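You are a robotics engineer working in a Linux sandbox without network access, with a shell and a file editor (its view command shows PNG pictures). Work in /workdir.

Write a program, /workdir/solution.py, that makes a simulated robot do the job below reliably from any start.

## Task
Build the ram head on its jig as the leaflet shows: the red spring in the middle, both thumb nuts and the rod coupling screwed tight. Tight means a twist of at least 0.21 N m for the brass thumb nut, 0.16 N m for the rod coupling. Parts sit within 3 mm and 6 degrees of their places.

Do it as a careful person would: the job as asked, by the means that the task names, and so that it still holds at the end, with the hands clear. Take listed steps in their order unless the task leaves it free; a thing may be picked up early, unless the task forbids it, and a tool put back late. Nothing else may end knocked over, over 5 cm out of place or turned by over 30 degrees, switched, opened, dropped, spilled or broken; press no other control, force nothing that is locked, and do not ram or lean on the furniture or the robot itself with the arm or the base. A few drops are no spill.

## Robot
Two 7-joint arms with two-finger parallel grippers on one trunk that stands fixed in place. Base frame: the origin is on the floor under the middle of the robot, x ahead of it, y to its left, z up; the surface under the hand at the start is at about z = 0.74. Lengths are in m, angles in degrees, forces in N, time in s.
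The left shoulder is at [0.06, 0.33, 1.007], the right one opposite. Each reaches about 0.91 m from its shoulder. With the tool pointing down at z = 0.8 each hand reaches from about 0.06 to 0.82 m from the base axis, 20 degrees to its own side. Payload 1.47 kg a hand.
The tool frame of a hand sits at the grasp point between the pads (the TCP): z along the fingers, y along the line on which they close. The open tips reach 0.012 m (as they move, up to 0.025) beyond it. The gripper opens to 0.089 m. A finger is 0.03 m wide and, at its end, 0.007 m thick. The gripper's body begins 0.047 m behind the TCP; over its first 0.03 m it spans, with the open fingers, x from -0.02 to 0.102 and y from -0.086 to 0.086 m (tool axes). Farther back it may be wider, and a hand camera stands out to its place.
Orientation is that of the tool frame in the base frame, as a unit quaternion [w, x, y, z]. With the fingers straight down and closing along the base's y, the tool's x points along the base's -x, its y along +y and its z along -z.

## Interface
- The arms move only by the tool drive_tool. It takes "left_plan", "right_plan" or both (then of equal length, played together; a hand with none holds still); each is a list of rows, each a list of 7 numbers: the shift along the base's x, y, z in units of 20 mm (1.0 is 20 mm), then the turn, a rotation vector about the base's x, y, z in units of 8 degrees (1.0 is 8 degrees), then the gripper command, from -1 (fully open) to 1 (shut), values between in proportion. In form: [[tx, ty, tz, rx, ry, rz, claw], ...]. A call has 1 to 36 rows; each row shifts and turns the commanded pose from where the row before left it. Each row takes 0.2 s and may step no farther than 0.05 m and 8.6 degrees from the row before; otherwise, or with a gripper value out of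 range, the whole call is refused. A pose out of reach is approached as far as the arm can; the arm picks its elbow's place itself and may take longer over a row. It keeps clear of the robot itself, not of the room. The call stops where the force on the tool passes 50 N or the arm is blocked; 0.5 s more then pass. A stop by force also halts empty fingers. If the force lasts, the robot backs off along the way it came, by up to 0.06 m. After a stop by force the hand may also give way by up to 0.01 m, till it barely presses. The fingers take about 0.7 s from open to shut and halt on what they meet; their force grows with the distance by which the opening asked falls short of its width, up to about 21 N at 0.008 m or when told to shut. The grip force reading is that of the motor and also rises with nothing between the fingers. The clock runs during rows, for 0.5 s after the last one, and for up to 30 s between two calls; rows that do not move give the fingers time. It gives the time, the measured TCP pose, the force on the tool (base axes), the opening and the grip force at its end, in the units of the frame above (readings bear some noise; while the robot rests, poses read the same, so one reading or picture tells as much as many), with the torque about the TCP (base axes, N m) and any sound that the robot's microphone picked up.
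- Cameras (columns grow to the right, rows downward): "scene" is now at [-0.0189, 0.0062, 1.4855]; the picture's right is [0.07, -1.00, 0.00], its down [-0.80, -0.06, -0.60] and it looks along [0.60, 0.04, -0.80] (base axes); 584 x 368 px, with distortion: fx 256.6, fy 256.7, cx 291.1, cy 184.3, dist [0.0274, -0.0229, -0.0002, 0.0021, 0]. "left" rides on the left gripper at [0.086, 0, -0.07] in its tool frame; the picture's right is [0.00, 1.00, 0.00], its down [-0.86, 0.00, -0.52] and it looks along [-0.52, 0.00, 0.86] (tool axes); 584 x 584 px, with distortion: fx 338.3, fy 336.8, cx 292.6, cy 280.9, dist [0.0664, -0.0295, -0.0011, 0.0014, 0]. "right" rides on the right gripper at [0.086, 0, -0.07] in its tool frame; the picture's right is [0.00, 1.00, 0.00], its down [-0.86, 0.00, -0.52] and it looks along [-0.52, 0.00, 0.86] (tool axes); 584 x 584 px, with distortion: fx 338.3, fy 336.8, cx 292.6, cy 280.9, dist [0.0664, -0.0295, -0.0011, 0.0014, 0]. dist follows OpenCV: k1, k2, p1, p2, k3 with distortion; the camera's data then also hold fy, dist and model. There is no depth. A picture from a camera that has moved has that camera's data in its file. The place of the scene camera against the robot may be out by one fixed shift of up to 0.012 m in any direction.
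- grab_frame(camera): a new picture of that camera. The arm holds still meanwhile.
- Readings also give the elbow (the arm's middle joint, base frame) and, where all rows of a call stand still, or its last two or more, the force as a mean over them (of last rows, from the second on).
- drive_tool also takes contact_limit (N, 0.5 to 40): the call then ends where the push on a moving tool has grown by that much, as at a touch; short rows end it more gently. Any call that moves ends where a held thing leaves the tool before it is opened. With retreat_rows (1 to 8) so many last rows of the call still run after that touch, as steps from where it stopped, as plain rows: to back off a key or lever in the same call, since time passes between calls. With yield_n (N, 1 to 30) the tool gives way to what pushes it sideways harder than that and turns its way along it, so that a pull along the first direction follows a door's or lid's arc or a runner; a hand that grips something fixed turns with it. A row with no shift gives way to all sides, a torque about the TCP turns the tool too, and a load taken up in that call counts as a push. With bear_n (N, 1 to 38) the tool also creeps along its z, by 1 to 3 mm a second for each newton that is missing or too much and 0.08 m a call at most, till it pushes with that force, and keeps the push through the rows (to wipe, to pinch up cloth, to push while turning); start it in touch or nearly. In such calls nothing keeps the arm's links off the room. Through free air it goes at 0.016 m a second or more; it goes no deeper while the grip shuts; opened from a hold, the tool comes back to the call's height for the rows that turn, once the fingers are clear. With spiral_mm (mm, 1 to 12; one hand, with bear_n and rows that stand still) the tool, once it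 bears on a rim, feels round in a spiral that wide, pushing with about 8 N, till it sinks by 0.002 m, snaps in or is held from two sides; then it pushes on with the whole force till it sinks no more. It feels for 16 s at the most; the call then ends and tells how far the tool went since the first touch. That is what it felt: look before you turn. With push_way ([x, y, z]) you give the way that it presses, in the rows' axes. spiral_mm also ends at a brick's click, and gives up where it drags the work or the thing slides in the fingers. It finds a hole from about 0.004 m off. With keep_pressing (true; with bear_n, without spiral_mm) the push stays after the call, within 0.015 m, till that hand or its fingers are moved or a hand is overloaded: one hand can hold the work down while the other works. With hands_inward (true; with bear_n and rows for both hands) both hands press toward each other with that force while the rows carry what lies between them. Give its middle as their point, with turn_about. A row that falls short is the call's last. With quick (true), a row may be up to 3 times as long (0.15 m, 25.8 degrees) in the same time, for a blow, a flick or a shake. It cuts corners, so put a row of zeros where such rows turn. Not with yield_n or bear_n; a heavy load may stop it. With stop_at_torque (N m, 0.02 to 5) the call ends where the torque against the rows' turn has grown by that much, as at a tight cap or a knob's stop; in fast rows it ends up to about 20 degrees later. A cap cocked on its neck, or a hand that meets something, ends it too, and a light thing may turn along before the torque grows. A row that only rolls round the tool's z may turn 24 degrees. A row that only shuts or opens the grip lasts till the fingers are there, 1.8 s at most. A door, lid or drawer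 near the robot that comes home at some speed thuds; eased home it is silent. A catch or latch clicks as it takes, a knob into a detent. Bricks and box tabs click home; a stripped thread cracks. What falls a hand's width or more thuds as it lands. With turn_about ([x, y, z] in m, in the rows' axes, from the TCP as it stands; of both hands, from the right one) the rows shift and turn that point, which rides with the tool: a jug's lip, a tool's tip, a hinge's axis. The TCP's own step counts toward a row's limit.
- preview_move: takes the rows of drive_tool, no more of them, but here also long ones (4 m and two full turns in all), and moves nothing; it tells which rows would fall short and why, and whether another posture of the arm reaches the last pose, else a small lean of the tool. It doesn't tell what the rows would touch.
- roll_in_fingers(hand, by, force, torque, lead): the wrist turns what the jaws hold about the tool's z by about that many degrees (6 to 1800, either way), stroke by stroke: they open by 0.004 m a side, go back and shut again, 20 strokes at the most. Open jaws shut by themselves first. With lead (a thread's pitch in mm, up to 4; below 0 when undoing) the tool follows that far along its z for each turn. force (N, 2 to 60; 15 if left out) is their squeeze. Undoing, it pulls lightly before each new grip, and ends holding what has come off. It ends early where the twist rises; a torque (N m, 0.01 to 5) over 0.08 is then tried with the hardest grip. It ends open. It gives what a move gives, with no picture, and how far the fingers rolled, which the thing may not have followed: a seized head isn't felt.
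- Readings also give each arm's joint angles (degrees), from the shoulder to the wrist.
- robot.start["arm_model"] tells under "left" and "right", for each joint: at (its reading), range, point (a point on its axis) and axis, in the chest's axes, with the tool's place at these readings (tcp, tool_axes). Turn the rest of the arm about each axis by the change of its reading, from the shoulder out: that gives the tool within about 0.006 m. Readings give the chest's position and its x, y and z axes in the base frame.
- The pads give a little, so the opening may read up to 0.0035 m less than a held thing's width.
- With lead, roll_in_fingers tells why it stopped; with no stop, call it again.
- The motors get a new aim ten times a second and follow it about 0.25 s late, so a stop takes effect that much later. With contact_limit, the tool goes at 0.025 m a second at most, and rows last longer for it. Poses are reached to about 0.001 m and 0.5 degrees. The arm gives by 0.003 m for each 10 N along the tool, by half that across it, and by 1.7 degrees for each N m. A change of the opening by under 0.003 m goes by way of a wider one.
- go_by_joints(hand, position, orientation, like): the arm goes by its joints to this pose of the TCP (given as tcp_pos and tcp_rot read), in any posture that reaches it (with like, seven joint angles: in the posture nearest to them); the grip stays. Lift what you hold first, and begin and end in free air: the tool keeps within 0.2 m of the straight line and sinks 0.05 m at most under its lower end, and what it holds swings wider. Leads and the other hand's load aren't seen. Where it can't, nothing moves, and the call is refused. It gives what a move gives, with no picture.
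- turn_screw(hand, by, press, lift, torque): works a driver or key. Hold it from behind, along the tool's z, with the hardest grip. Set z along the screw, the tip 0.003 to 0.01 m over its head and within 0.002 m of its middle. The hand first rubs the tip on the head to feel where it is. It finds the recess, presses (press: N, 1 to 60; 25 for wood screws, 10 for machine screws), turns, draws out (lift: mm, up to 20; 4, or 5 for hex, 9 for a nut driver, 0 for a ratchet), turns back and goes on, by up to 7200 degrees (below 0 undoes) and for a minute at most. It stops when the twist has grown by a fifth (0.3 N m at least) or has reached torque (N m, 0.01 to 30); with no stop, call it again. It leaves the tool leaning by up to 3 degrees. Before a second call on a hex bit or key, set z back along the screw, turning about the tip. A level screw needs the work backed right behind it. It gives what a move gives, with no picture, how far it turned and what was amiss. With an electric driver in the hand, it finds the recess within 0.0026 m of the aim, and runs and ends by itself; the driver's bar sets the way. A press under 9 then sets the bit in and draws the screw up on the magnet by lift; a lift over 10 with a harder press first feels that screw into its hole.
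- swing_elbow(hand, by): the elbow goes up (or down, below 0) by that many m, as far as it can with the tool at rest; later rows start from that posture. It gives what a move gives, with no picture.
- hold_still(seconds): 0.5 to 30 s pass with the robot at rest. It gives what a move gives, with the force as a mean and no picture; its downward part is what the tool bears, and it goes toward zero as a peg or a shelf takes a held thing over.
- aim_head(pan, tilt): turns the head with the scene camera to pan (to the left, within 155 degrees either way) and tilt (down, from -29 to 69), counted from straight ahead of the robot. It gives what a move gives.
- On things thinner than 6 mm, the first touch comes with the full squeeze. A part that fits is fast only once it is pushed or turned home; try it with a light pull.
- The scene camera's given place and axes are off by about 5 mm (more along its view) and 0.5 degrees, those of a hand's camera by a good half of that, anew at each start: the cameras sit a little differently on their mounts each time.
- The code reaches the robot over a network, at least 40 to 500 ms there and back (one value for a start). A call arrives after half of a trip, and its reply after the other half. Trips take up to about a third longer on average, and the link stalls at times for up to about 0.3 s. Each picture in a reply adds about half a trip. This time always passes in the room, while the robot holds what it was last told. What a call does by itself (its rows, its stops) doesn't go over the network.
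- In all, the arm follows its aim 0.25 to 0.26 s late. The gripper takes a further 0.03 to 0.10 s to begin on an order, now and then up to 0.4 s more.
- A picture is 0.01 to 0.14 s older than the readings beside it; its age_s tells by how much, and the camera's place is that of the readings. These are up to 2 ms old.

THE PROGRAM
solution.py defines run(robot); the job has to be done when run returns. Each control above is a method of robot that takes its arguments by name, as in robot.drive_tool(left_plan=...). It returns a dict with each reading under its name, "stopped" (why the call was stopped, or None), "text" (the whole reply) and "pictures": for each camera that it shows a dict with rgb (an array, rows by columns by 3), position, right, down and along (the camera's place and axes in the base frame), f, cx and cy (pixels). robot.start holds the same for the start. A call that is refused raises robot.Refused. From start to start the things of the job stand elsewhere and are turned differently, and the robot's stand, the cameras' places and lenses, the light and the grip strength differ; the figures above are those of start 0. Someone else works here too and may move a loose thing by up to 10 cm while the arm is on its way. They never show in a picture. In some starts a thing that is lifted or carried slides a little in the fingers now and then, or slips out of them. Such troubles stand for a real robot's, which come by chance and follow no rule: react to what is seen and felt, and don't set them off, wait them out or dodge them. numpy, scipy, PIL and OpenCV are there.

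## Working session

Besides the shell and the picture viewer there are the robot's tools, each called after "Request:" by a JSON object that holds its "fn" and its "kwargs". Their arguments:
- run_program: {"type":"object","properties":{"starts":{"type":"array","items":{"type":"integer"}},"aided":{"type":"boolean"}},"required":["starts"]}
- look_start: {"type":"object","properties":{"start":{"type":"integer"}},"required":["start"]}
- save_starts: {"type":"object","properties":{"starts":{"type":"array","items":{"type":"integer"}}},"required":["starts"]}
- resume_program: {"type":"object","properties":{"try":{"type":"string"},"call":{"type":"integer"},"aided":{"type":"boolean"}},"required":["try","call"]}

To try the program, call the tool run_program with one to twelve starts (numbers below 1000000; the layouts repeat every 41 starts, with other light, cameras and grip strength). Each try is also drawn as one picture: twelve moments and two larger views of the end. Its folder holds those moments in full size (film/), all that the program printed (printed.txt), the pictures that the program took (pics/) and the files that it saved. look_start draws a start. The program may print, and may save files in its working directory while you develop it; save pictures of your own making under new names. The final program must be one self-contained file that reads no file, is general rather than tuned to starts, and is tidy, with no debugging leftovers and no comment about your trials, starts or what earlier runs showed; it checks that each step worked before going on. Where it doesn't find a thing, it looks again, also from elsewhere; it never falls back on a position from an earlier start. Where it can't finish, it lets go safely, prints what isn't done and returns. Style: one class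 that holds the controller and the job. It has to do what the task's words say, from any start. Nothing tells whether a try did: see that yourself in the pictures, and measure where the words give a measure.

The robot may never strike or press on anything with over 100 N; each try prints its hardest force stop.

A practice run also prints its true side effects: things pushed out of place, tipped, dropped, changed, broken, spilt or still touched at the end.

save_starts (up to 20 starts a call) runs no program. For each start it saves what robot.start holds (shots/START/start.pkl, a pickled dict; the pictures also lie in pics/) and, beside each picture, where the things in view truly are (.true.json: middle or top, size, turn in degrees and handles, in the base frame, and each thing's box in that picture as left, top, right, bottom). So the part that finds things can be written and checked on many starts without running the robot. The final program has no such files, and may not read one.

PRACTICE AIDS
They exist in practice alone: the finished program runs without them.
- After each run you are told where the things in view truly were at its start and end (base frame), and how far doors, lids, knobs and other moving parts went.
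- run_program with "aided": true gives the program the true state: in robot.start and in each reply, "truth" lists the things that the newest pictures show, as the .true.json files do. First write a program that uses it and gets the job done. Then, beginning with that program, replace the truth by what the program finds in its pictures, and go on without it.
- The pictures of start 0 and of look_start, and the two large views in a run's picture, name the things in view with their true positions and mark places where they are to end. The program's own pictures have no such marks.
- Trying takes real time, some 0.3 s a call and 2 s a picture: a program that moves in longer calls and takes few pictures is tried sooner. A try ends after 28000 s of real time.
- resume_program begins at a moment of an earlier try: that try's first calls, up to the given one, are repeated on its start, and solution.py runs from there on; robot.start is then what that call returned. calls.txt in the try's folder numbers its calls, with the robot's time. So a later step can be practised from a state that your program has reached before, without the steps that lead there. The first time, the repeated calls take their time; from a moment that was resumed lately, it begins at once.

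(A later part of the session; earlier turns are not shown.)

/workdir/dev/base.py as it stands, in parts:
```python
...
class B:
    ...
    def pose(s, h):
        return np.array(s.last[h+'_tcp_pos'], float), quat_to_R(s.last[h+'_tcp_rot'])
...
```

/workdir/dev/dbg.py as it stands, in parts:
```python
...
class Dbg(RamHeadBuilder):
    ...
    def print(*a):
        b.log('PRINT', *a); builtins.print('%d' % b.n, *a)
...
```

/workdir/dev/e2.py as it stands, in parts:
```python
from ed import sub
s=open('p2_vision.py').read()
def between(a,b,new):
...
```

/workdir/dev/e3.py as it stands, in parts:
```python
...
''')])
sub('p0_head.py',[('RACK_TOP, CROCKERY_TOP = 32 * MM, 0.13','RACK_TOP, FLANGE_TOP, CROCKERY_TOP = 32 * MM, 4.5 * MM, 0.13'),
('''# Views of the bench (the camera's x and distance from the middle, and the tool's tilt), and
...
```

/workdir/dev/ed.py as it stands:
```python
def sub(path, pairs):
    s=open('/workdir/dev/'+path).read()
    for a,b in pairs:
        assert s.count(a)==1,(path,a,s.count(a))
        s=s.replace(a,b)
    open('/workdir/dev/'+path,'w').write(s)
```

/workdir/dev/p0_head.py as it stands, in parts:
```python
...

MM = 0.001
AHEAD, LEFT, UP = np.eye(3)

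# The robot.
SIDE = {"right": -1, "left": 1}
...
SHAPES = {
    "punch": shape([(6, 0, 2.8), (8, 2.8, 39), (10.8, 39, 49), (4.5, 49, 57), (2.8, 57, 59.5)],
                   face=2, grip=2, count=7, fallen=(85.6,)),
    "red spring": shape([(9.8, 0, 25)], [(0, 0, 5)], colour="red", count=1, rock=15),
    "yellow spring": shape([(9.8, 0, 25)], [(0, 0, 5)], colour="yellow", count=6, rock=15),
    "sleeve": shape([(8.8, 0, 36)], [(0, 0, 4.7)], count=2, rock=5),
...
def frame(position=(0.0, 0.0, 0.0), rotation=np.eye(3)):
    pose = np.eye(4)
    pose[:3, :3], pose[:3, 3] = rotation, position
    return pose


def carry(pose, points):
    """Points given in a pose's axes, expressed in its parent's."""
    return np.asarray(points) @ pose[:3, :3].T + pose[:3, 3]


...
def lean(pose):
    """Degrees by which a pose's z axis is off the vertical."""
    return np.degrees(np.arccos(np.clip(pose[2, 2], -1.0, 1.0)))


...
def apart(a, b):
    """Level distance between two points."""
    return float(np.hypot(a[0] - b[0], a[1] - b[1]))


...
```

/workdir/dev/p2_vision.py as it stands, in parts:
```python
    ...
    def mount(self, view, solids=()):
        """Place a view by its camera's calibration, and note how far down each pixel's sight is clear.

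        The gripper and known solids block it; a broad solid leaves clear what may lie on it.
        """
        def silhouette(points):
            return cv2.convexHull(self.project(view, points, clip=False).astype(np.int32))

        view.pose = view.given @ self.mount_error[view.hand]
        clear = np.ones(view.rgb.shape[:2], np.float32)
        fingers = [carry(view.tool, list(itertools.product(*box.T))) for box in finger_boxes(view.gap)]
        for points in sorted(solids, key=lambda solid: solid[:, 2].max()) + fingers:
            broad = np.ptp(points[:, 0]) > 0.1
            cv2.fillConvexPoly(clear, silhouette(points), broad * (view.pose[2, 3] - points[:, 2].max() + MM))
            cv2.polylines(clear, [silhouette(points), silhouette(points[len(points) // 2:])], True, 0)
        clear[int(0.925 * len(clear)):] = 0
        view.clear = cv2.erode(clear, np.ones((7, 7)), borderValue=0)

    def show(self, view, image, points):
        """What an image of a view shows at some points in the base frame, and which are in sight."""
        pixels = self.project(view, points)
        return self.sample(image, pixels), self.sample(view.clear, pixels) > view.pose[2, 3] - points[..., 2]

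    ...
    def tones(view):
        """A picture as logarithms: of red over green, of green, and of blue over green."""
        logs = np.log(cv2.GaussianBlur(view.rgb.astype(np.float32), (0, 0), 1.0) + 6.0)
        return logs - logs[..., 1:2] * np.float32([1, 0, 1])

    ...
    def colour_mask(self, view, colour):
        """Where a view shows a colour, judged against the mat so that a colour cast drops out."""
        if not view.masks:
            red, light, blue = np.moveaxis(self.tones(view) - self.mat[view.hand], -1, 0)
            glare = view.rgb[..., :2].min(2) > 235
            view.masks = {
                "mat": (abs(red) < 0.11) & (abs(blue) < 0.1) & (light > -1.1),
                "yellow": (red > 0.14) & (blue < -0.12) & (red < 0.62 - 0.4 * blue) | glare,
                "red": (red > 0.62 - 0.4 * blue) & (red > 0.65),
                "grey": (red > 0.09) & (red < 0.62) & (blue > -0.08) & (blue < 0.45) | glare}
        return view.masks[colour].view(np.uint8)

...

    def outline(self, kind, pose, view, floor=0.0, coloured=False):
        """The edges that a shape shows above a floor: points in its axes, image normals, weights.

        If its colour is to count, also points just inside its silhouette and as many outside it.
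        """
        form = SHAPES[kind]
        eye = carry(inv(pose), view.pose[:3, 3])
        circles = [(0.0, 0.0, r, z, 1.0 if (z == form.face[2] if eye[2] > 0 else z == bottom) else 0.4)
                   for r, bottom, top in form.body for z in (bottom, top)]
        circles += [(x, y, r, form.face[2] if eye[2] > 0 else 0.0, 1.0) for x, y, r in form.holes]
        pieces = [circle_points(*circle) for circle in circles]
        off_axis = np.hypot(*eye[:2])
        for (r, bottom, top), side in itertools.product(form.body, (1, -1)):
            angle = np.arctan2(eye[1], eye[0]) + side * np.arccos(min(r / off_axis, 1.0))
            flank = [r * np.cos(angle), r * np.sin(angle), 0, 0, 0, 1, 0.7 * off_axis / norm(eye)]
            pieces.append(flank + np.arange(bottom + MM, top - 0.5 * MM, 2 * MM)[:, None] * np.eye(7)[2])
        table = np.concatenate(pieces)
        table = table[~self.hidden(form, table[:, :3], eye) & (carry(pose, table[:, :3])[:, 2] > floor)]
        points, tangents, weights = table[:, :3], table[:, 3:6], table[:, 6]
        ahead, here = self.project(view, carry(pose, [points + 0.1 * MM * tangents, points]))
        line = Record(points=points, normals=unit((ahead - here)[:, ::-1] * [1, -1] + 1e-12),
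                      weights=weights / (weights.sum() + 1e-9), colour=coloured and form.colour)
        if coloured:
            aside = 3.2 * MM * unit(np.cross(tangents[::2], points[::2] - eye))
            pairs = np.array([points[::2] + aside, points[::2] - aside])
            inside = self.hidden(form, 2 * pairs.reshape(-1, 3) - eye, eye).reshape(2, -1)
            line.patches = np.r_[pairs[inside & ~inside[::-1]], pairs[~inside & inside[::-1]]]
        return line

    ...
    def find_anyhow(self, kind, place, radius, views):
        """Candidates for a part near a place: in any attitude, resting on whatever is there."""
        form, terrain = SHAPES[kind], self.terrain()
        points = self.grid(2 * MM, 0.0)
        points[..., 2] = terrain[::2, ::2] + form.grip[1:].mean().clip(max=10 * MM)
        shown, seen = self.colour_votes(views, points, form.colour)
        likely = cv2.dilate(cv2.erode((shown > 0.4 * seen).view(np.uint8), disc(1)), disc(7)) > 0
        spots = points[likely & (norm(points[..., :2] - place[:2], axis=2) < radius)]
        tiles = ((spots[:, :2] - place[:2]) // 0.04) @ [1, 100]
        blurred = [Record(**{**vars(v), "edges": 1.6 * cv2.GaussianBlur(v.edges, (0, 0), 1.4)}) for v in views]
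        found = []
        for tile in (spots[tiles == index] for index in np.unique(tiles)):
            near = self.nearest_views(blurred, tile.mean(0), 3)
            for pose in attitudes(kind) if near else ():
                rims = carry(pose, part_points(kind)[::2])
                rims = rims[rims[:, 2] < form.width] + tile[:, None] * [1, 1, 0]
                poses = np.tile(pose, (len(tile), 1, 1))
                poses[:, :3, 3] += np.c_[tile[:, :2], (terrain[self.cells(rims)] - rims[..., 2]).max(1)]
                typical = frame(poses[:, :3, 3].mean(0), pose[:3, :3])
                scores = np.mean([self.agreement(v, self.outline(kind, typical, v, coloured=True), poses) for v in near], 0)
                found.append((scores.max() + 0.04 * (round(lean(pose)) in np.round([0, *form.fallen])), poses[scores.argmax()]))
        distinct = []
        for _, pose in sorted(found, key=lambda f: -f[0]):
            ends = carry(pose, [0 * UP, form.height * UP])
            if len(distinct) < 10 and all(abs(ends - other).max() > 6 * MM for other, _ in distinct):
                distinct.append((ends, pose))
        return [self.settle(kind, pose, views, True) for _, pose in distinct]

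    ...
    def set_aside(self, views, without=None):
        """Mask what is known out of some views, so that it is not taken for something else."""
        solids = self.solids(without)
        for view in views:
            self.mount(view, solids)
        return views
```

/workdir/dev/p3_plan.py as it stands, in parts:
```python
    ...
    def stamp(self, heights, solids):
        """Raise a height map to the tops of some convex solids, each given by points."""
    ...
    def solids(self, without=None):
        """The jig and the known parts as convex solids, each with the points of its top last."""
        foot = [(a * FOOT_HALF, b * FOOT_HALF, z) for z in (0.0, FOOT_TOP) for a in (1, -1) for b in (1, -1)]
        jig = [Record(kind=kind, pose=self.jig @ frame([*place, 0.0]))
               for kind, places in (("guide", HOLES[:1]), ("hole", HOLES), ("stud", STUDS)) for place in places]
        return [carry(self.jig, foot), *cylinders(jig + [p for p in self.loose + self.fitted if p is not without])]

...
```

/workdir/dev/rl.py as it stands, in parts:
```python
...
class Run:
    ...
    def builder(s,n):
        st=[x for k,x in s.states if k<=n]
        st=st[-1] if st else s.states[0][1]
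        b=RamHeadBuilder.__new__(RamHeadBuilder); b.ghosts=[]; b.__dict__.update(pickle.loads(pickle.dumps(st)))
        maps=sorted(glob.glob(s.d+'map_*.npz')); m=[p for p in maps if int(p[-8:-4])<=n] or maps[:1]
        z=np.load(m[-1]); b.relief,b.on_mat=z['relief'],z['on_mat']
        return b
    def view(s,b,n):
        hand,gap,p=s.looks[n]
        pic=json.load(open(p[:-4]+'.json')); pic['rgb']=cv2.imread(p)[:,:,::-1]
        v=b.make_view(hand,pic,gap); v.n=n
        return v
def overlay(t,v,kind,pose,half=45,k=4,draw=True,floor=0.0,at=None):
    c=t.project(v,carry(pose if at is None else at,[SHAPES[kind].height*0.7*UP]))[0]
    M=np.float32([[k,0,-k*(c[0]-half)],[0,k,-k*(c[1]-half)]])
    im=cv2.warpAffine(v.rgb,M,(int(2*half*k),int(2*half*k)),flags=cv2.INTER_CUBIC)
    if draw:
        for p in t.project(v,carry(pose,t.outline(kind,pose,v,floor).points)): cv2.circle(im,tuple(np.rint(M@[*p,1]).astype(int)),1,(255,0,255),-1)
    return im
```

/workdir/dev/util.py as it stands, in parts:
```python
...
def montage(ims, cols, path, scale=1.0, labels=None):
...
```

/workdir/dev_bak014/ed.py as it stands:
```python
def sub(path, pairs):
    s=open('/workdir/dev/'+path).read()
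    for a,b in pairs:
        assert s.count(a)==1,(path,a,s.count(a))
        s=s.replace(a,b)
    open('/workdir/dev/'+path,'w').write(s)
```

```bash
cd /workdir/dev; cat > e8.py <<'EOF'
from ed import sub
sub('p2_vision.py',[
('''        The gripper and known solids block it; a broad solid leaves clear what may lie on it.
        """''','''        The gripper and known solids block it, and so do the solids' own edges.
        """'''),
('''        for points in sorted(solids, key=lambda solid: solid[:, 2].max()) + fingers:
            broad = np.ptp(points[:, 0]) > 0.1
            cv2.fillConvexPoly(clear, silhouette(points), broad * (view.pose[2, 3] - points[:, 2].max() + MM))
            cv2.polylines(clear, [silhouette(points), silhouette(points[len(points) // 2:])], True, 0)
        clear[int(0.925 * len(clear)):] = 0
        view.clear = cv2.erode(clear, np.ones((7, 7)), borderValue=0)
''','''        for points in sorted(solids, key=lambda solid: solid[:, 2].max() + 0.012 * np.ptp(solid[:, 0])):
            broad = np.ptp(points[:, 0]) > 0.1 or np.ptp(points[:, 2]) < VAR[0]
            cv2.fillConvexPoly(clear, silhouette(points), broad * (view.pose[2, 3] - points[:, 2].max() + MM))
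            if VAR[1]:
                cv2.polylines(clear, [silhouette(points), silhouette(points[len(points) // 2:])], True, 0)
        for points in fingers:
            cv2.fillConvexPoly(clear, silhouette(points), 0)
        clear[int(0.925 * len(clear)):] = 0
        view.clear = cv2.erode(clear, np.ones((VAR[2], VAR[2])), borderValue=0)
'''),
('def outline(self, kind, pose, view, floor=0.0, coloured=False):','def outline(self, kind, pose, view, floor=0.0, coloured=False, every=1):'),
('''(carry(pose, table[:, :3])[:, 2] > floor)]
''','''(carry(pose, table[:, :3])[:, 2] > floor)][::every]
'''),
('self.outline(kind, typical, v, coloured=True), poses)','self.outline(kind, typical, v, coloured=True, every=VAR[3]), poses)'),
])
sub('p0_head.py',[('MM = 0.001\n','MM = 0.001\nVAR = [0.0, 1, 7, 4]\n')])
EOF
python3 e8.py
cat > a8.py <<'EOF'
from rl import *
CASES={'A':('3',175,'punch',(0.631,-0.014,0.802)),'A2':('3',248,'punch',(0.631,-0.014,0.802)),'A3':('3',424,'punch',(0.631,-0.014,0.802)),
 'C':('8',362,'red spring',(0.666,-0.101,0.803)),'D':('7',677,'yellow spring',(0.729,-0.112,0.818)),'E':('18',1386,'coupling',(0.63,-0.168,0.849)),
 'Dn':('7',677,'punch',None),'Ds':('7',677,'sleeve',None),'En':('18',1386,'thumb nut',None),'Cn':('8',362,'punch',None),'An':('3',64,'punch',None),'Bn':('8',156,'punch',None)}
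def case(c,radius=0.12,show=False):
    name,n,kind,true=CASES[c]
    r=Run('014_start'+name); b=r.builder(max(n,65))
    b.relief[b.stamp(np.zeros_like(b.relief),b.solids()[:12])>0]=b.bench
    if name=='7' and n>600:
        for s in b.seats[:7]: s.filled=True
    b.loose=[p for p in b.loose if lean(p.pose)<1 and p.score>0.4 and apart(p.pose[:3,3],b.jig[:3,3])>0.1]
    ks=[k for k in r.looks if k<=n+1][-4:-1]
    V=b.set_aside([r.view(b,k) for k in ks])
    T=time.time(); F=b.find_anyhow(kind,b.jig[:3,3],radius,V)
    F.sort(key=lambda f:-f.score)
    out=[]
    for f in F[:5]:
        c0=carry(f.pose,SHAPES[kind].height/2*UP)
        out.append('%.2f%s L%.0f'%(f.score,'' if true is None or norm(c0-true)>0.012 else '*%.0f'%(1000*norm(c0-true)),lean(f.pose)))
    print('  ',c,kind,'%.0fs'%(time.time()-T),' | '.join(out),flush=True)
    if show:
        ims=[overlay(b,v,kind,f.pose,half=75,k=2) for f in F[:3] for v in V]
        for v in V:
            w=Record(**vars(v)); w.rgb=(v.rgb*(0.4+0.6*(v.clear[...,None]>0))).astype(np.uint8); ims.append(overlay(b,w,kind,F[0].pose,half=75,k=2,draw=False))
        montage(ims,3,'/tmp/m.png')
    return b,V,F
if __name__=='__main__':
    for var in sys.argv[1].split('/'):
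        VAR[:]=eval(var); print(VAR)
        for c in sys.argv[2].split(','): case(c,show=len(sys.argv)>3)
EOF
(timeout 550 python3 a8.py "0,1,7,4/0.001,1,5,4/0.015,1,5,4" A,An,Dn > /tmp/o1 2>&1 &  timeout 550 python3 a8.py "0.001,0,5,4/0.015,0,5,4/1,0,5,4" A,An,Dn > /tmp/o2 2>&1; wait); cat /tmp/o1 /tmp/o2
```

```text
[0, 1, 7, 4]
   A punch 95s 0.18 L86 | 0.17 L86 | 0.14 L54 | 0.13 L86 | 0.00 L18
   An punch 93s 0.20 L72 | 0.20 L36 | 0.16 L74 | 0.12 L80 | 0.09 L74
   Dn punch 83s 0.26 L36 | 0.25 L86 | 0.25 L86 | 0.23 L87 | 0.21 L29
[0.001, 1, 5, 4]
   A punch 113s 0.26 L80 | 0.25 L36 | 0.24 L36 | 0.18 L86 | 0.17 L36
   An punch 103s 0.20 L36 | 0.13 L74 | 0.12 L74 | 0.00 L18 | 0.00 L0
[0.001, 0, 5, 4]
   A punch 135s 0.28 L36 | 0.27 L36 | 0.21 L86 | 0.12 L86 | 0.11 L86
   An punch 133s 0.29 L36 | 0.24 L36 | 0.20 L7 | 0.19 L95 | 0.18 L54
   Dn punch 120s 0.25 L36 | 0.25 L87 | 0.24 L86 | 0.23 L86 | 0.22 L18
[0.015, 0, 5, 4]
   A punch 132s 0.28 L36 | 0.27 L36 | 0.21 L86 | 0.12 L86 | 0.11 L86
```

```bash
cd /workdir/dev; cat > a9.py <<'EOF'
from rl import *
ims=[]
for name,n,at in (('3',175,(0.631,-0.014,0.802)),('18',1386,(0.63,-0.168,0.849))):
    r=Run('014_start'+name); b=r.builder(n)
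    ks=[k for k in r.looks if k<=n+1][-4:-1]
    V=[r.view(b,k) for k in ks]
    at=frame(np.array(at)-0.04*UP)
    for v in V: ims.append(overlay(b,v,'punch',at,half=120,k=1.5,draw=False))
    for v in V:
        e=v.edges; a=(np.arctan2(e[...,1],e[...,0])/np.pi*90)%180; m=np.clip(np.hypot(e[...,0],e[...,1]),0,1)
        w=Record(**vars(v)); w.rgb=cv2.cvtColor(np.dstack([a,0*a+255,m*255]).astype(np.uint8),cv2.COLOR_HSV2RGB)
        ims.append(overlay(b,w,'punch',at,half=120,k=1.5,draw=False))
montage(ims,3,'/tmp/m.png')
EOF
python3 a9.py
```

```text
(no output)
```

View /tmp/m.png

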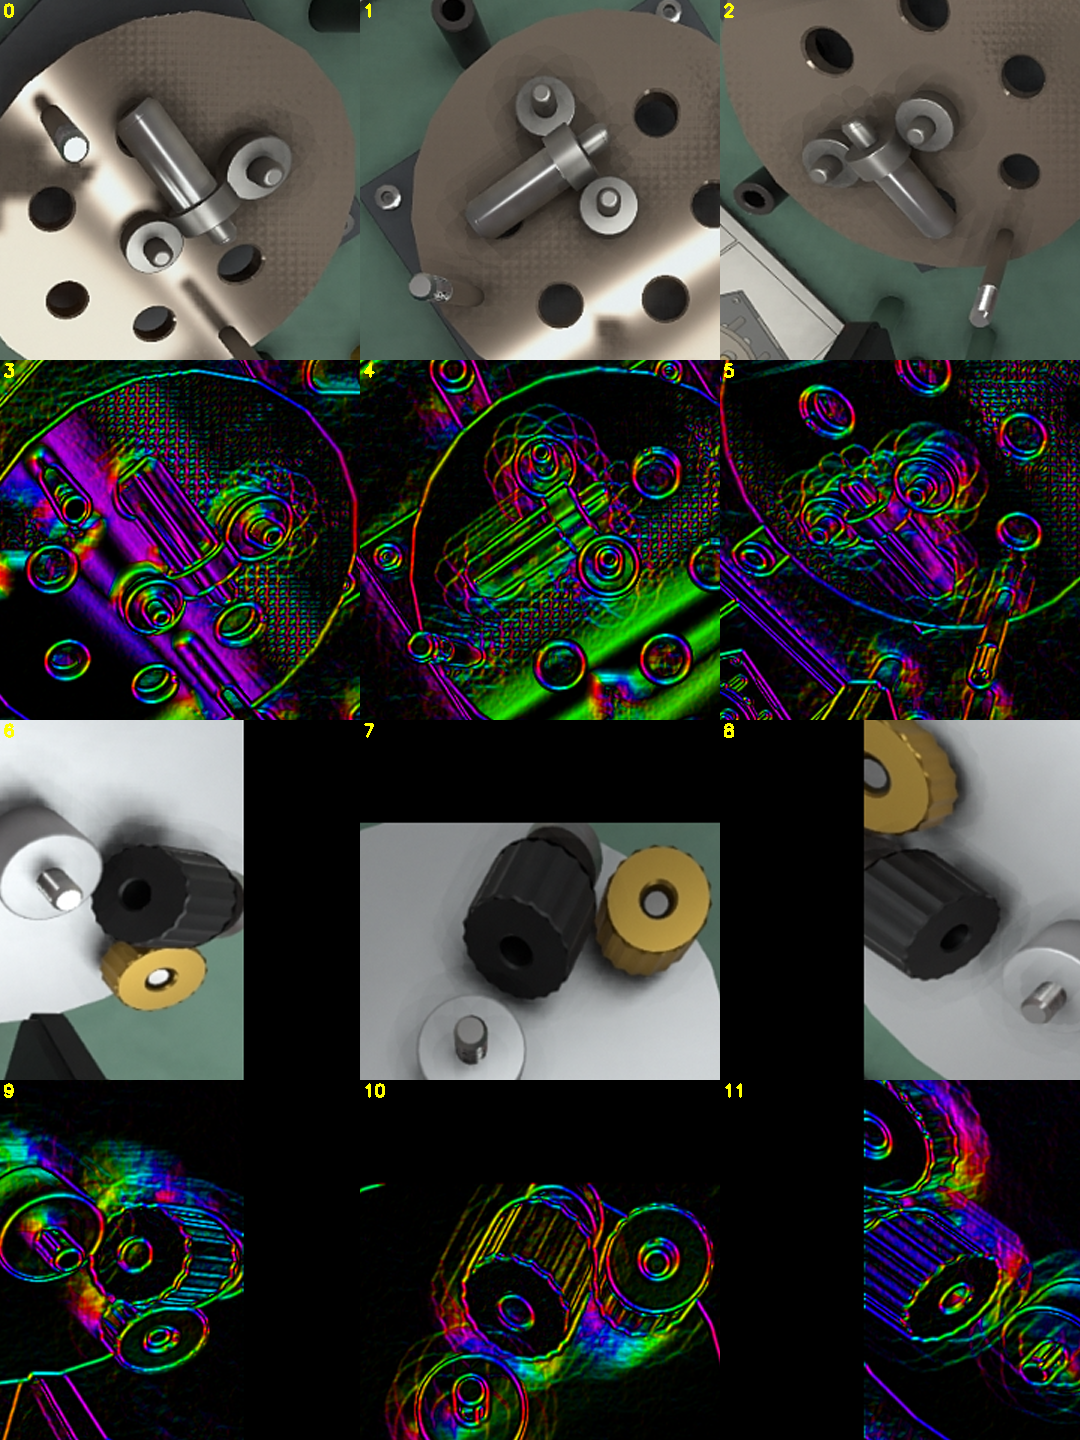

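```bash
cd /workdir/dev; cat > a10.py <<'EOF'
from rl import *
rng=np.random.default_rng(0)
def q(t): return ' '.join('%s[%5.2f %5.2f %5.2f]'%(n,*np.percentile(x,[8,50,92])) for n,x in (('r',t[:,0]),('b',t[:,2]),('r-b',t[:,0]-t[:,2]),('L',t[:,1])))
for name in '1 3 5 7 8 18'.split():
    r=Run('014_start'+name); b=r.builder(66)
    for hand in SIDE:
        V=[r.view(b,k) for k in r.looks if k<=65 and r.looks[k][0]==hand]
        acc={}
        for v in V:
            t=b.tones(v)-b.mat[v.hand]
            a=rng.uniform(0,6.28,200); rad=rng.choice([0.02,0.058],200)
            P={'guide':carry(b.jig,np.c_[rad*np.cos(a),rad*np.sin(a),0*a+0.0512])}
            for k in ('punch','back plate','sleeve','coupling'):
                f=SHAPES[k].face
                P[k]=np.concatenate([carry(p.pose,np.c_[0.77*f[0]*np.cos(a[:20]),0.77*f[0]*np.sin(a[:20]),0*a[:20]+f[2]]) for p in b.loose if p.kind==k and lean(p.pose)<1])
            for k,p in P.items():
                val,vis=b.show(v,t,p); acc.setdefault(k,[]).append(val[vis])
        for k in acc: print(name,hand[0],'%-11s'%k,q(np.concatenate(acc[k])))
EOF
python3 a10.py | sort -k3,3 -s
```

```text
Traceback (most recent call last):
  File "/workdir/dev/a10.py", line 15, in <module>
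    P[k]=np.concatenate([carry(p.pose,np.c_[0.77*f[0]*np.cos(a[:20]),0.77*f[0]*np.sin(a[:20]),0*a[:20]+f[2]]) for p in b.loose if p.kind==k and lean(p.pose)<1])
         ~~~~~~~~~~~~~~^^^^^^^^^^^^^^^^^^^^^^^^^^^^^^^^^^^^^^^^^^^^^^^^^^^^^^^^^^^^^^^^^^^^^^^^^^^^^^^^^^^^^^^^^^^^^^^^^^^^^^^^^^^^^^^^^^^^^^^^^^^^^^^^^^^^^^^^^
ValueError: need at least one array to concatenate
```

```bash
cd /workdir/dev; sed -i 's/ if p.kind==k and lean(p.pose)<1\])/ if p.kind==k])/' a10.py; python3 a10.py | sort -k3,3 -s
```

```text
1 r back plate  r[ 0.21  0.22  0.22] b[ 0.10  0.11  0.11] r-b[ 0.10  0.11  0.11] L[ 0.32  0.32  0.64]
1 l back plate  r[ 0.21  0.21  0.22] b[ 0.10  0.11  0.12] r-b[ 0.09  0.10  0.11] L[ 0.18  0.54  0.71]
1 r coupling    r[-0.01  0.04  0.21] b[-0.01  0.02  0.08] r-b[ 0.00  0.02  0.12] L[-0.64 -0.22  0.39]
1 r guide       r[ 0.23  0.33  0.34] b[-0.02 -0.00  0.05] r-b[ 0.18  0.33  0.35] L[-0.38 -0.20  0.64]
1 l guide       r[ 0.24  0.32  0.34] b[-0.02  0.00  0.04] r-b[ 0.20  0.33  0.34] L[-0.29 -0.06  0.69]
1 r punch       r[ 0.21  0.23  0.26] b[ 0.05  0.07  0.09] r-b[ 0.13  0.16  0.18] L[-0.41  0.02  0.50]
1 l punch       r[ 0.21  0.23  0.25] b[ 0.05  0.07  0.09] r-b[ 0.13  0.16  0.19] L[-0.29  0.18  0.65]
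1 r sleeve      r[ 0.11  0.24  0.26] b[ 0.04  0.08  0.10] r-b[ 0.08  0.15  0.17] L[-0.72 -0.33  0.16]Traceback (most recent call last):
  File "/workdir/dev/a10.py", line 18, in <module>
    for k in acc: print(name,hand[0],'%-11s'%k,q(np.concatenate(acc[k])))
                                               ~^^^^^^^^^^^^^^^^^^^^^^^^
  File "/workdir/dev/a10.py", line 3, in q
    def q(t): return ' '.join('%s[%5.2f %5.2f %5.2f]'%(n,*np.percentile(x,[8,50,92])) for n,x in (('r',t[:,0]),('b',t[:,2]),('r-b',t[:,0]-t[:,2]),('L',t[:,1])))
                     ~~~~~~~~^^^^^^^^^^^^^^^^^^^^^^^^^^^^^^^^^^^^^^^^^^^^^^^^^^^^^^^^^^^^^^^^^^^^^^^^^^^^^^^^^^^^^^^^^^^^^^^^^^^^^^^^^^^^^^^^^^^^^^^^^^^^^^^^^^^
  File "/workdir/dev/a10.py", line 3, in <genexpr>
    def q(t): return ' '.join('%s[%5.2f %5.2f %5.2f]'%(n,*np.percentile(x,[8,50,92])) for n,x in (('r',t[:,0]),('b',t[:,2]),('r-b',t[:,0]-t[:,2]),('L',t[:,1])))
                                                          ~~~~~~~~~~~~~^^^^^^^^^^^^^
    return _quantile_unchecked(
        a, q, axis, out, overwrite_input, method, keepdims, weights)
    return _ureduce(a,
                    func=_quantile_ureduce_func,
    ...<5 lines>...
                    overwrite_input=overwrite_input,
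                    method=method)
    r = func(a, **kwargs)
    result = _quantile(arr,
                       quantiles=q,
    ...<2 lines>...
                       out=out,
                       weights=wgt)
    slices_having_nans = np.isnan(arr[-1, ...])
                                  ~~~^^^^^^^^^
IndexError: index -1 is out of bounds for axis 0 with size 0
```

```bash
cd /workdir/dev; sed -i 's/^def q(t): return /def q(t): return "" if not len(t) else /' a10.py; python3 a10.py | sort -k3,3 -s
```

```text
1 r back plate  r[ 0.21  0.22  0.22] b[ 0.10  0.11  0.11] r-b[ 0.10  0.11  0.11] L[ 0.32  0.32  0.64]
1 l back plate  r[ 0.21  0.21  0.22] b[ 0.10  0.11  0.12] r-b[ 0.09  0.10  0.11] L[ 0.18  0.54  0.71]
3 r back plate  
3 l back plate  r[ 0.20  0.21  0.22] b[ 0.11  0.12  0.12] r-b[ 0.09  0.09  0.10] L[ 0.16  0.50  0.75]
5 r back plate  r[ 0.20  0.21  0.21] b[ 0.12  0.13  0.13] r-b[ 0.08  0.08  0.09] L[ 0.13  0.32  0.46]
5 l back plate  r[ 0.19  0.21  0.21] b[ 0.12  0.12  0.14] r-b[ 0.06  0.08  0.09] L[ 0.20  0.47  0.71]
7 r back plate  r[ 0.21  0.22  0.22] b[ 0.13  0.13  0.13] r-b[ 0.09  0.09  0.09] L[ 0.18  0.23  0.47]
7 l back plate  r[ 0.20  0.21  0.22] b[ 0.12  0.12  0.13] r-b[ 0.07  0.09  0.09] L[ 0.22  0.38  0.69]
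8 r back plate  r[ 0.21  0.22  0.22] b[ 0.11  0.12  0.12] r-b[ 0.10  0.10  0.10] L[ 0.19  0.27  0.48]
8 l back plate  r[ 0.21  0.21  0.22] b[ 0.11  0.12  0.12] r-b[ 0.09  0.10  0.10] L[ 0.14  0.43  0.71]
18 r back plate  r[ 0.21  0.22  0.22] b[ 0.12  0.12  0.12] r-b[ 0.09  0.10  0.10] L[ 0.12  0.36  0.50]
18 l back plate  r[ 0.21  0.21  0.22] b[ 0.12  0.12  0.12] r-b[ 0.09  0.10  0.10] L[ 0.13  0.49  0.68]
1 r coupling    r[-0.01  0.04  0.21] b[-0.01  0.02  0.08] r-b[ 0.00  0.02  0.12] L[-0.64 -0.22  0.39]
1 l coupling    
3 r coupling    r[ 0.17  0.19  0.23] b[ 0.08  0.10  0.12] r-b[ 0.07  0.09  0.13] L[-0.02  0.29  0.73]
3 l coupling    
5 r coupling    r[ 0.08  0.21  0.23] b[ 0.05  0.10  0.11] r-b[ 0.03  0.11  0.13] L[-0.13 -0.04  0.25]
5 l coupling    
7 r coupling    r[ 0.15  0.22  0.24] b[ 0.06  0.10  0.12] r-b[ 0.09  0.11  0.14] L[-0.01  0.02  0.50]
7 l coupling    
8 r coupling    r[ 0.13  0.23  0.24] b[ 0.05  0.11  0.12] r-b[ 0.08  0.11  0.15] L[-0.07  0.63  0.82]
8 l coupling    r[ 0.26  0.27  0.28] b[ 0.08  0.08  0.09] r-b[ 0.18  0.19  0.19] L[-0.12 -0.07 -0.01]
18 r coupling    r[ 0.13  0.21  0.23] b[ 0.08  0.10  0.11] r-b[ 0.06  0.11  0.13] L[-0.29 -0.01  0.45]
18 l coupling    
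1 r guide       r[ 0.23  0.33  0.34] b[-0.02 -0.00  0.05] r-b[ 0.18  0.33  0.35] L[-0.38 -0.20  0.64]
1 l guide       r[ 0.24  0.32  0.34] b[-0.02  0.00  0.04] r-b[ 0.20  0.33  0.34] L[-0.29 -0.06  0.69]
3 r guide       r[ 0.29  0.33  0.35] b[-0.01 -0.00  0.02] r-b[ 0.28  0.33  0.35] L[-0.39 -0.25  0.45]
3 l guide       r[ 0.24  0.32  0.33] b[-0.01 -0.00  0.04] r-b[ 0.21  0.33  0.34] L[-0.20 -0.07  0.73]
5 r guide       r[ 0.31  0.33  0.34] b[-0.01 -0.00  0.01] r-b[ 0.30  0.33  0.36] L[-0.43 -0.21  0.33]
5 l guide       r[ 0.26  0.32  0.34] b[-0.02 -0.00  0.04] r-b[ 0.22  0.33  0.35] L[-0.32 -0.16  0.66]
7 r guide       r[ 0.21  0.33  0.35] b[-0.02 -0.00  0.12] r-b[ 0.07  0.34  0.36] L[-0.39 -0.21  0.69]
7 l guide       r[ 0.24  0.33  0.34] b[-0.01 -0.00  0.08] r-b[ 0.16  0.33  0.34] L[-0.22 -0.06  0.71]
8 r guide       r[ 0.29  0.33  0.35] b[-0.01 -0.01  0.02] r-b[ 0.28  0.34  0.36] L[-0.44 -0.23  0.54]
8 l guide       r[ 0.28  0.33  0.34] b[-0.01 -0.00  0.03] r-b[ 0.25  0.33  0.35] L[-0.29 -0.10  0.69]
18 r guide       r[ 0.25  0.33  0.35] b[-0.02 -0.00  0.06] r-b[ 0.19  0.34  0.36] L[-0.42 -0.19  0.64]
18 l guide       r[ 0.24  0.32  0.34] b[-0.01 -0.00  0.06] r-b[ 0.18  0.33  0.34] L[-0.28 -0.11  0.67]
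1 r punch       r[ 0.21  0.23  0.26] b[ 0.05  0.07  0.09] r-b[ 0.13  0.16  0.18] L[-0.41  0.02  0.50]
1 l punch       r[ 0.21  0.23  0.25] b[ 0.05  0.07  0.09] r-b[ 0.13  0.16  0.19] L[-0.29  0.18  0.65]
3 r punch       r[ 0.20  0.23  0.25] b[ 0.05  0.07  0.08] r-b[ 0.14  0.16  0.18] L[-0.39 -0.14  0.21]
3 l punch       r[ 0.21  0.23  0.25] b[ 0.06  0.07  0.08] r-b[ 0.14  0.15  0.18] L[-0.36  0.22  0.66]
5 r punch       r[ 0.21  0.23  0.25] b[ 0.06  0.08  0.09] r-b[ 0.13  0.15  0.17] L[-0.43  0.01  0.55]
5 l punch       r[ 0.20  0.23  0.24] b[ 0.07  0.08  0.09] r-b[ 0.12  0.15  0.17] L[-0.28  0.22  0.60]
7 r punch       r[ 0.22  0.23  0.26] b[ 0.06  0.08  0.09] r-b[ 0.12  0.15  0.19] L[-0.38  0.13  0.54]
7 l punch       r[ 0.20  0.22  0.24] b[ 0.06  0.08  0.09] r-b[ 0.13  0.15  0.17] L[-0.23  0.29  0.62]
8 r punch       r[ 0.22  0.24  0.26] b[ 0.06  0.07  0.08] r-b[ 0.15  0.16  0.19] L[-0.31  0.14  0.55]
8 l punch       r[ 0.22  0.23  0.25] b[ 0.06  0.08  0.09] r-b[ 0.14  0.16  0.18] L[-0.34  0.26  0.66]
18 r punch       r[ 0.08  0.22  0.25] b[ 0.01  0.06  0.09] r-b[ 0.07  0.14  0.18] L[-0.55 -0.24  0.39]
18 l punch       r[ 0.18  0.23  0.25] b[ 0.04  0.07  0.08] r-b[ 0.13  0.15  0.18] L[-0.42  0.17  0.63]
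1 r sleeve      r[ 0.11  0.24  0.26] b[ 0.04  0.08  0.10] r-b[ 0.08  0.15  0.17] L[-0.72 -0.33  0.16]
1 l sleeve      
3 r sleeve      r[ 0.21  0.25  0.27] b[ 0.06  0.09  0.10] r-b[ 0.13  0.15  0.20] L[-0.73 -0.51 -0.02]
3 l sleeve      r[ 0.19  0.25  0.27] b[ 0.06  0.08  0.10] r-b[ 0.12  0.16  0.20] L[-0.66 -0.53  0.12]
5 r sleeve      r[ 0.11  0.24  0.27] b[ 0.02  0.09  0.10] r-b[ 0.08  0.15  0.18] L[-0.87 -0.57  0.10]
5 l sleeve      r[ 0.19  0.25  0.28] b[ 0.06  0.09  0.10] r-b[ 0.12  0.16  0.19] L[-0.85 -0.53  0.12]
7 r sleeve      r[ 0.21  0.24  0.28] b[ 0.05  0.09  0.11] r-b[ 0.12  0.15  0.20] L[-0.80 -0.29  0.09]
7 l sleeve      r[ 0.18  0.23  0.25] b[ 0.07  0.09  0.10] r-b[ 0.12  0.15  0.16] L[-0.34 -0.12  0.06]
8 r sleeve      r[ 0.18  0.25  0.27] b[ 0.05  0.09  0.10] r-b[ 0.13  0.16  0.19] L[-0.76 -0.28  0.15]
8 l sleeve      r[ 0.19  0.25  0.32] b[ 0.05  0.09  0.10] r-b[ 0.14  0.16  0.23] L[-0.82 -0.29  0.21]
18 r sleeve      r[ 0.13  0.24  0.26] b[ 0.04  0.09  0.10] r-b[ 0.09  0.15  0.16] L[-0.80 -0.28 -0.05]
18 l sleeve      r[ 0.11  0.16  0.25] b[ 0.04  0.06  0.10] r-b[ 0.07  0.10  0.15] L[-0.76 -0.62 -0.45]
```

```bash
cd /workdir/dev; cat > e9.py <<'EOF'
from ed import sub
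sub('p2_vision.py',[
('''"grey": (red > 0.09) & (red < 0.62) & (blue > -0.08) & (blue < 0.45) | glare}''','''"grey": (red > 0.09) & (red < 0.62) & (red - blue < 0.27) & (blue < 0.45) | glare}'''),
])
EOF
python3 e9.py
cat > a11.py <<'EOF'
from a8 import *
import cProfile,pstats
VAR[:]=0.001,1,5,4
pr=cProfile.Profile(); pr.enable(); b,V,F=case('A',show=True); pr.disable(); pstats.Stats(pr).sort_stats('tottime').print_stats(12)
at=frame(np.array(CASES['A'][3])-0.04*UP)
ims=[]
for v in V:
    w=Record(**vars(v)); w.rgb=(v.rgb*(0.4+0.6*(v.clear[...,None]>0))).astype(np.uint8); w.rgb[...,2]=b.colour_mask(v,'grey')*255; ims.append(overlay(b,w,'punch',at,half=150,k=1.2,draw=False))
montage(ims+[overlay(b,v,'punch',f.pose,half=75,k=2.4) for f in F[:2] for v in V],3,'/tmp/m.png')
EOF
python3 a11.py | cut -c1-170
```

```text
   A punch 88s 0.65*1 L82 | 0.54*2 L78 | 0.26 L80 | 0.15 L54 | 0.15 L48
         5802044 function calls (5802000 primitive calls) in 88.418 seconds

   Ordered by: internal time
   List reduced from 561 to 12 due to restriction <12>

   ncalls  tottime  percall  cumtime  percall filename:lineno(function)
    26403   21.873    0.001   23.902    0.001 /workdir/dev/clean.py:561(project)
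    16016   10.655    0.001   45.982    0.003 /workdir/dev/clean.py:696(shown)
    32932    8.079    0.000    8.079    0.000 {remap}
    16421    5.841    0.000    8.684    0.001 /workdir/dev/clean.py:643(hidden)
     8245    5.636    0.001   22.290    0.003 /workdir/dev/clean.py:658(outline)
        1    5.148    5.148   87.736   87.736 /workdir/dev/clean.py:954(find_anyhow)
     8008    3.004    0.000   52.229    0.007 /workdir/dev/clean.py:691(agreement)
     4176    2.755    0.001    3.961    0.001 /workdir/dev/clean.py:1018(cells)
   274008    2.451    0.000    2.451    0.000 {method 'reduce' of 'numpy.ufunc' objects}
    16382    2.349    0.000   34.527    0.002 /workdir/dev/clean.py:553(show)
    74085    1.368    0.000    1.368    0.000 {method 'astype' of 'numpy.ndarray' objects}
```

View /tmp/m.png

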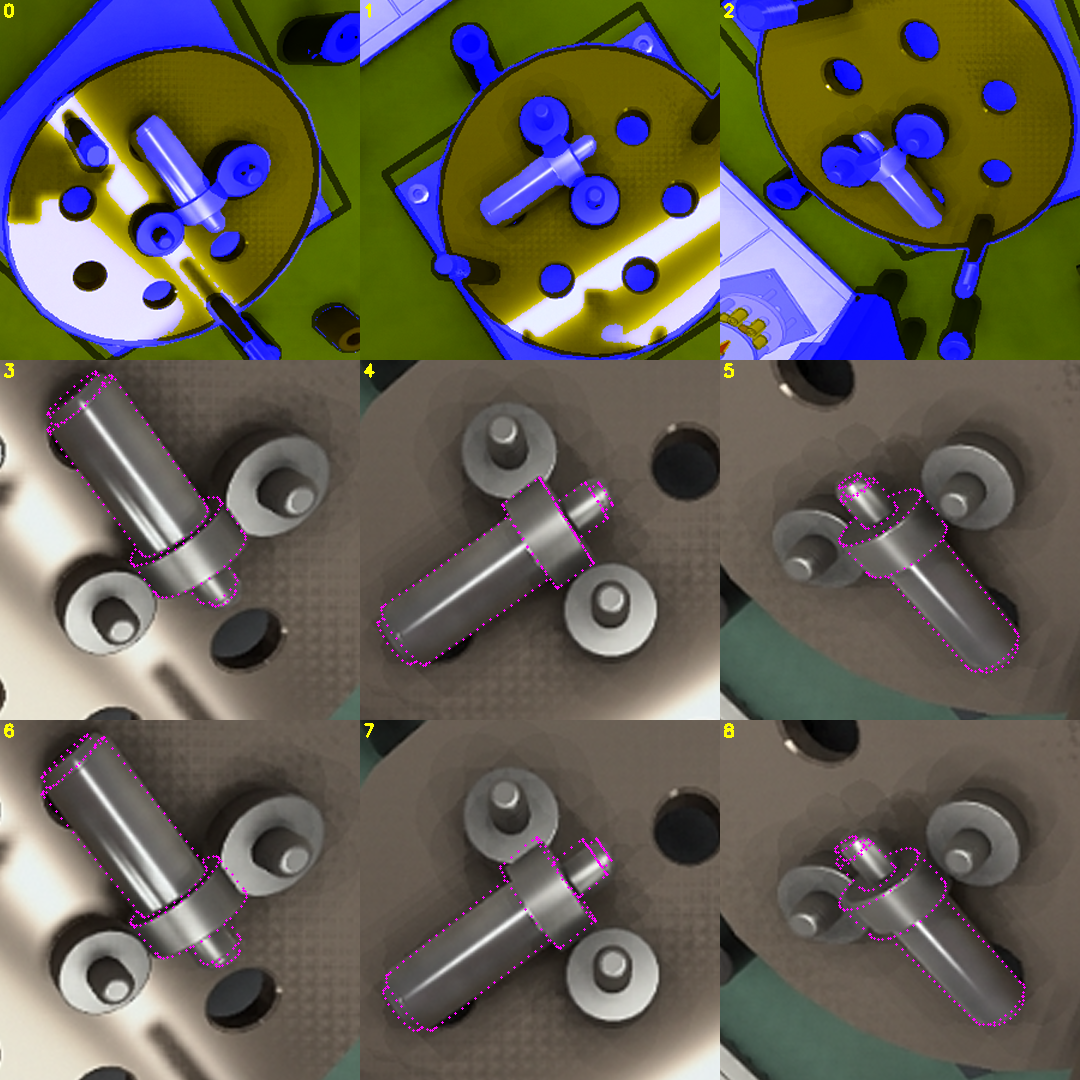

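```bash
cd /workdir/dev; (timeout 570 python3 a8.py "0.001,1,5,4" A2,An,Dn,C,D > /tmp/o1 2>&1 &  timeout 570 python3 a8.py "0.001,1,5,4" E,Ds,En,Cn,Bn,A3 > /tmp/o2 2>&1; wait); cat /tmp/o1 /tmp/o2
```

```text
[0.001, 1, 5, 4]
   A2 punch 92s 0.65*1 L79 | 0.65*1 L79 | 0.19 L0 | 0.00 L72 | 0.00 L72
   An punch 83s 0.22 L36 | 0.21 L54 | 0.00 L72 | 0.00 L18 | 0.00 L86
   Dn punch 62s 0.30 L18 | 0.27 L0 | 0.22 L86 | 0.20 L86 | 0.00 L86
   C red spring 10s 0.87*2 L94 | 0.86*1 L90 | 0.86*1 L83 | 0.86*2 L94 | 0.86*1 L90
   D yellow spring 15s 1.00*3 L29 | 0.95*1 L18 | 0.95*2 L18 | 0.91*3 L15 | 0.88*3 L12
[0.001, 1, 5, 4]
   E coupling 58s 0.30*10 L126 | 0.17 L104 | 0.12 L90 | 0.12 L90 | 0.11 L149
   Ds sleeve 28s 0.34 L90 | 0.32 L90 | 0.30 L90 | 0.29 L90 | 0.23 L90
   En thumb nut 9s 0.00 L72 | 0.00 L108 | 0.00 L90 | 0.00 L180 | 0.00 L126
   Cn punch 61s 0.21 L0 | 0.00 L86 | 0.00 L54 | 0.00 L35 | 0.00 L54
   Bn punch 89s 0.73 L0 | 0.66 L4 | 0.64 L7 | 0.64 L5 | 0.63 L6
   A3 punch 73s 0.64*1 L79 | 0.63*1 L82 | 0.28 L79 | 0.18 L50 | 0.12 L86
```

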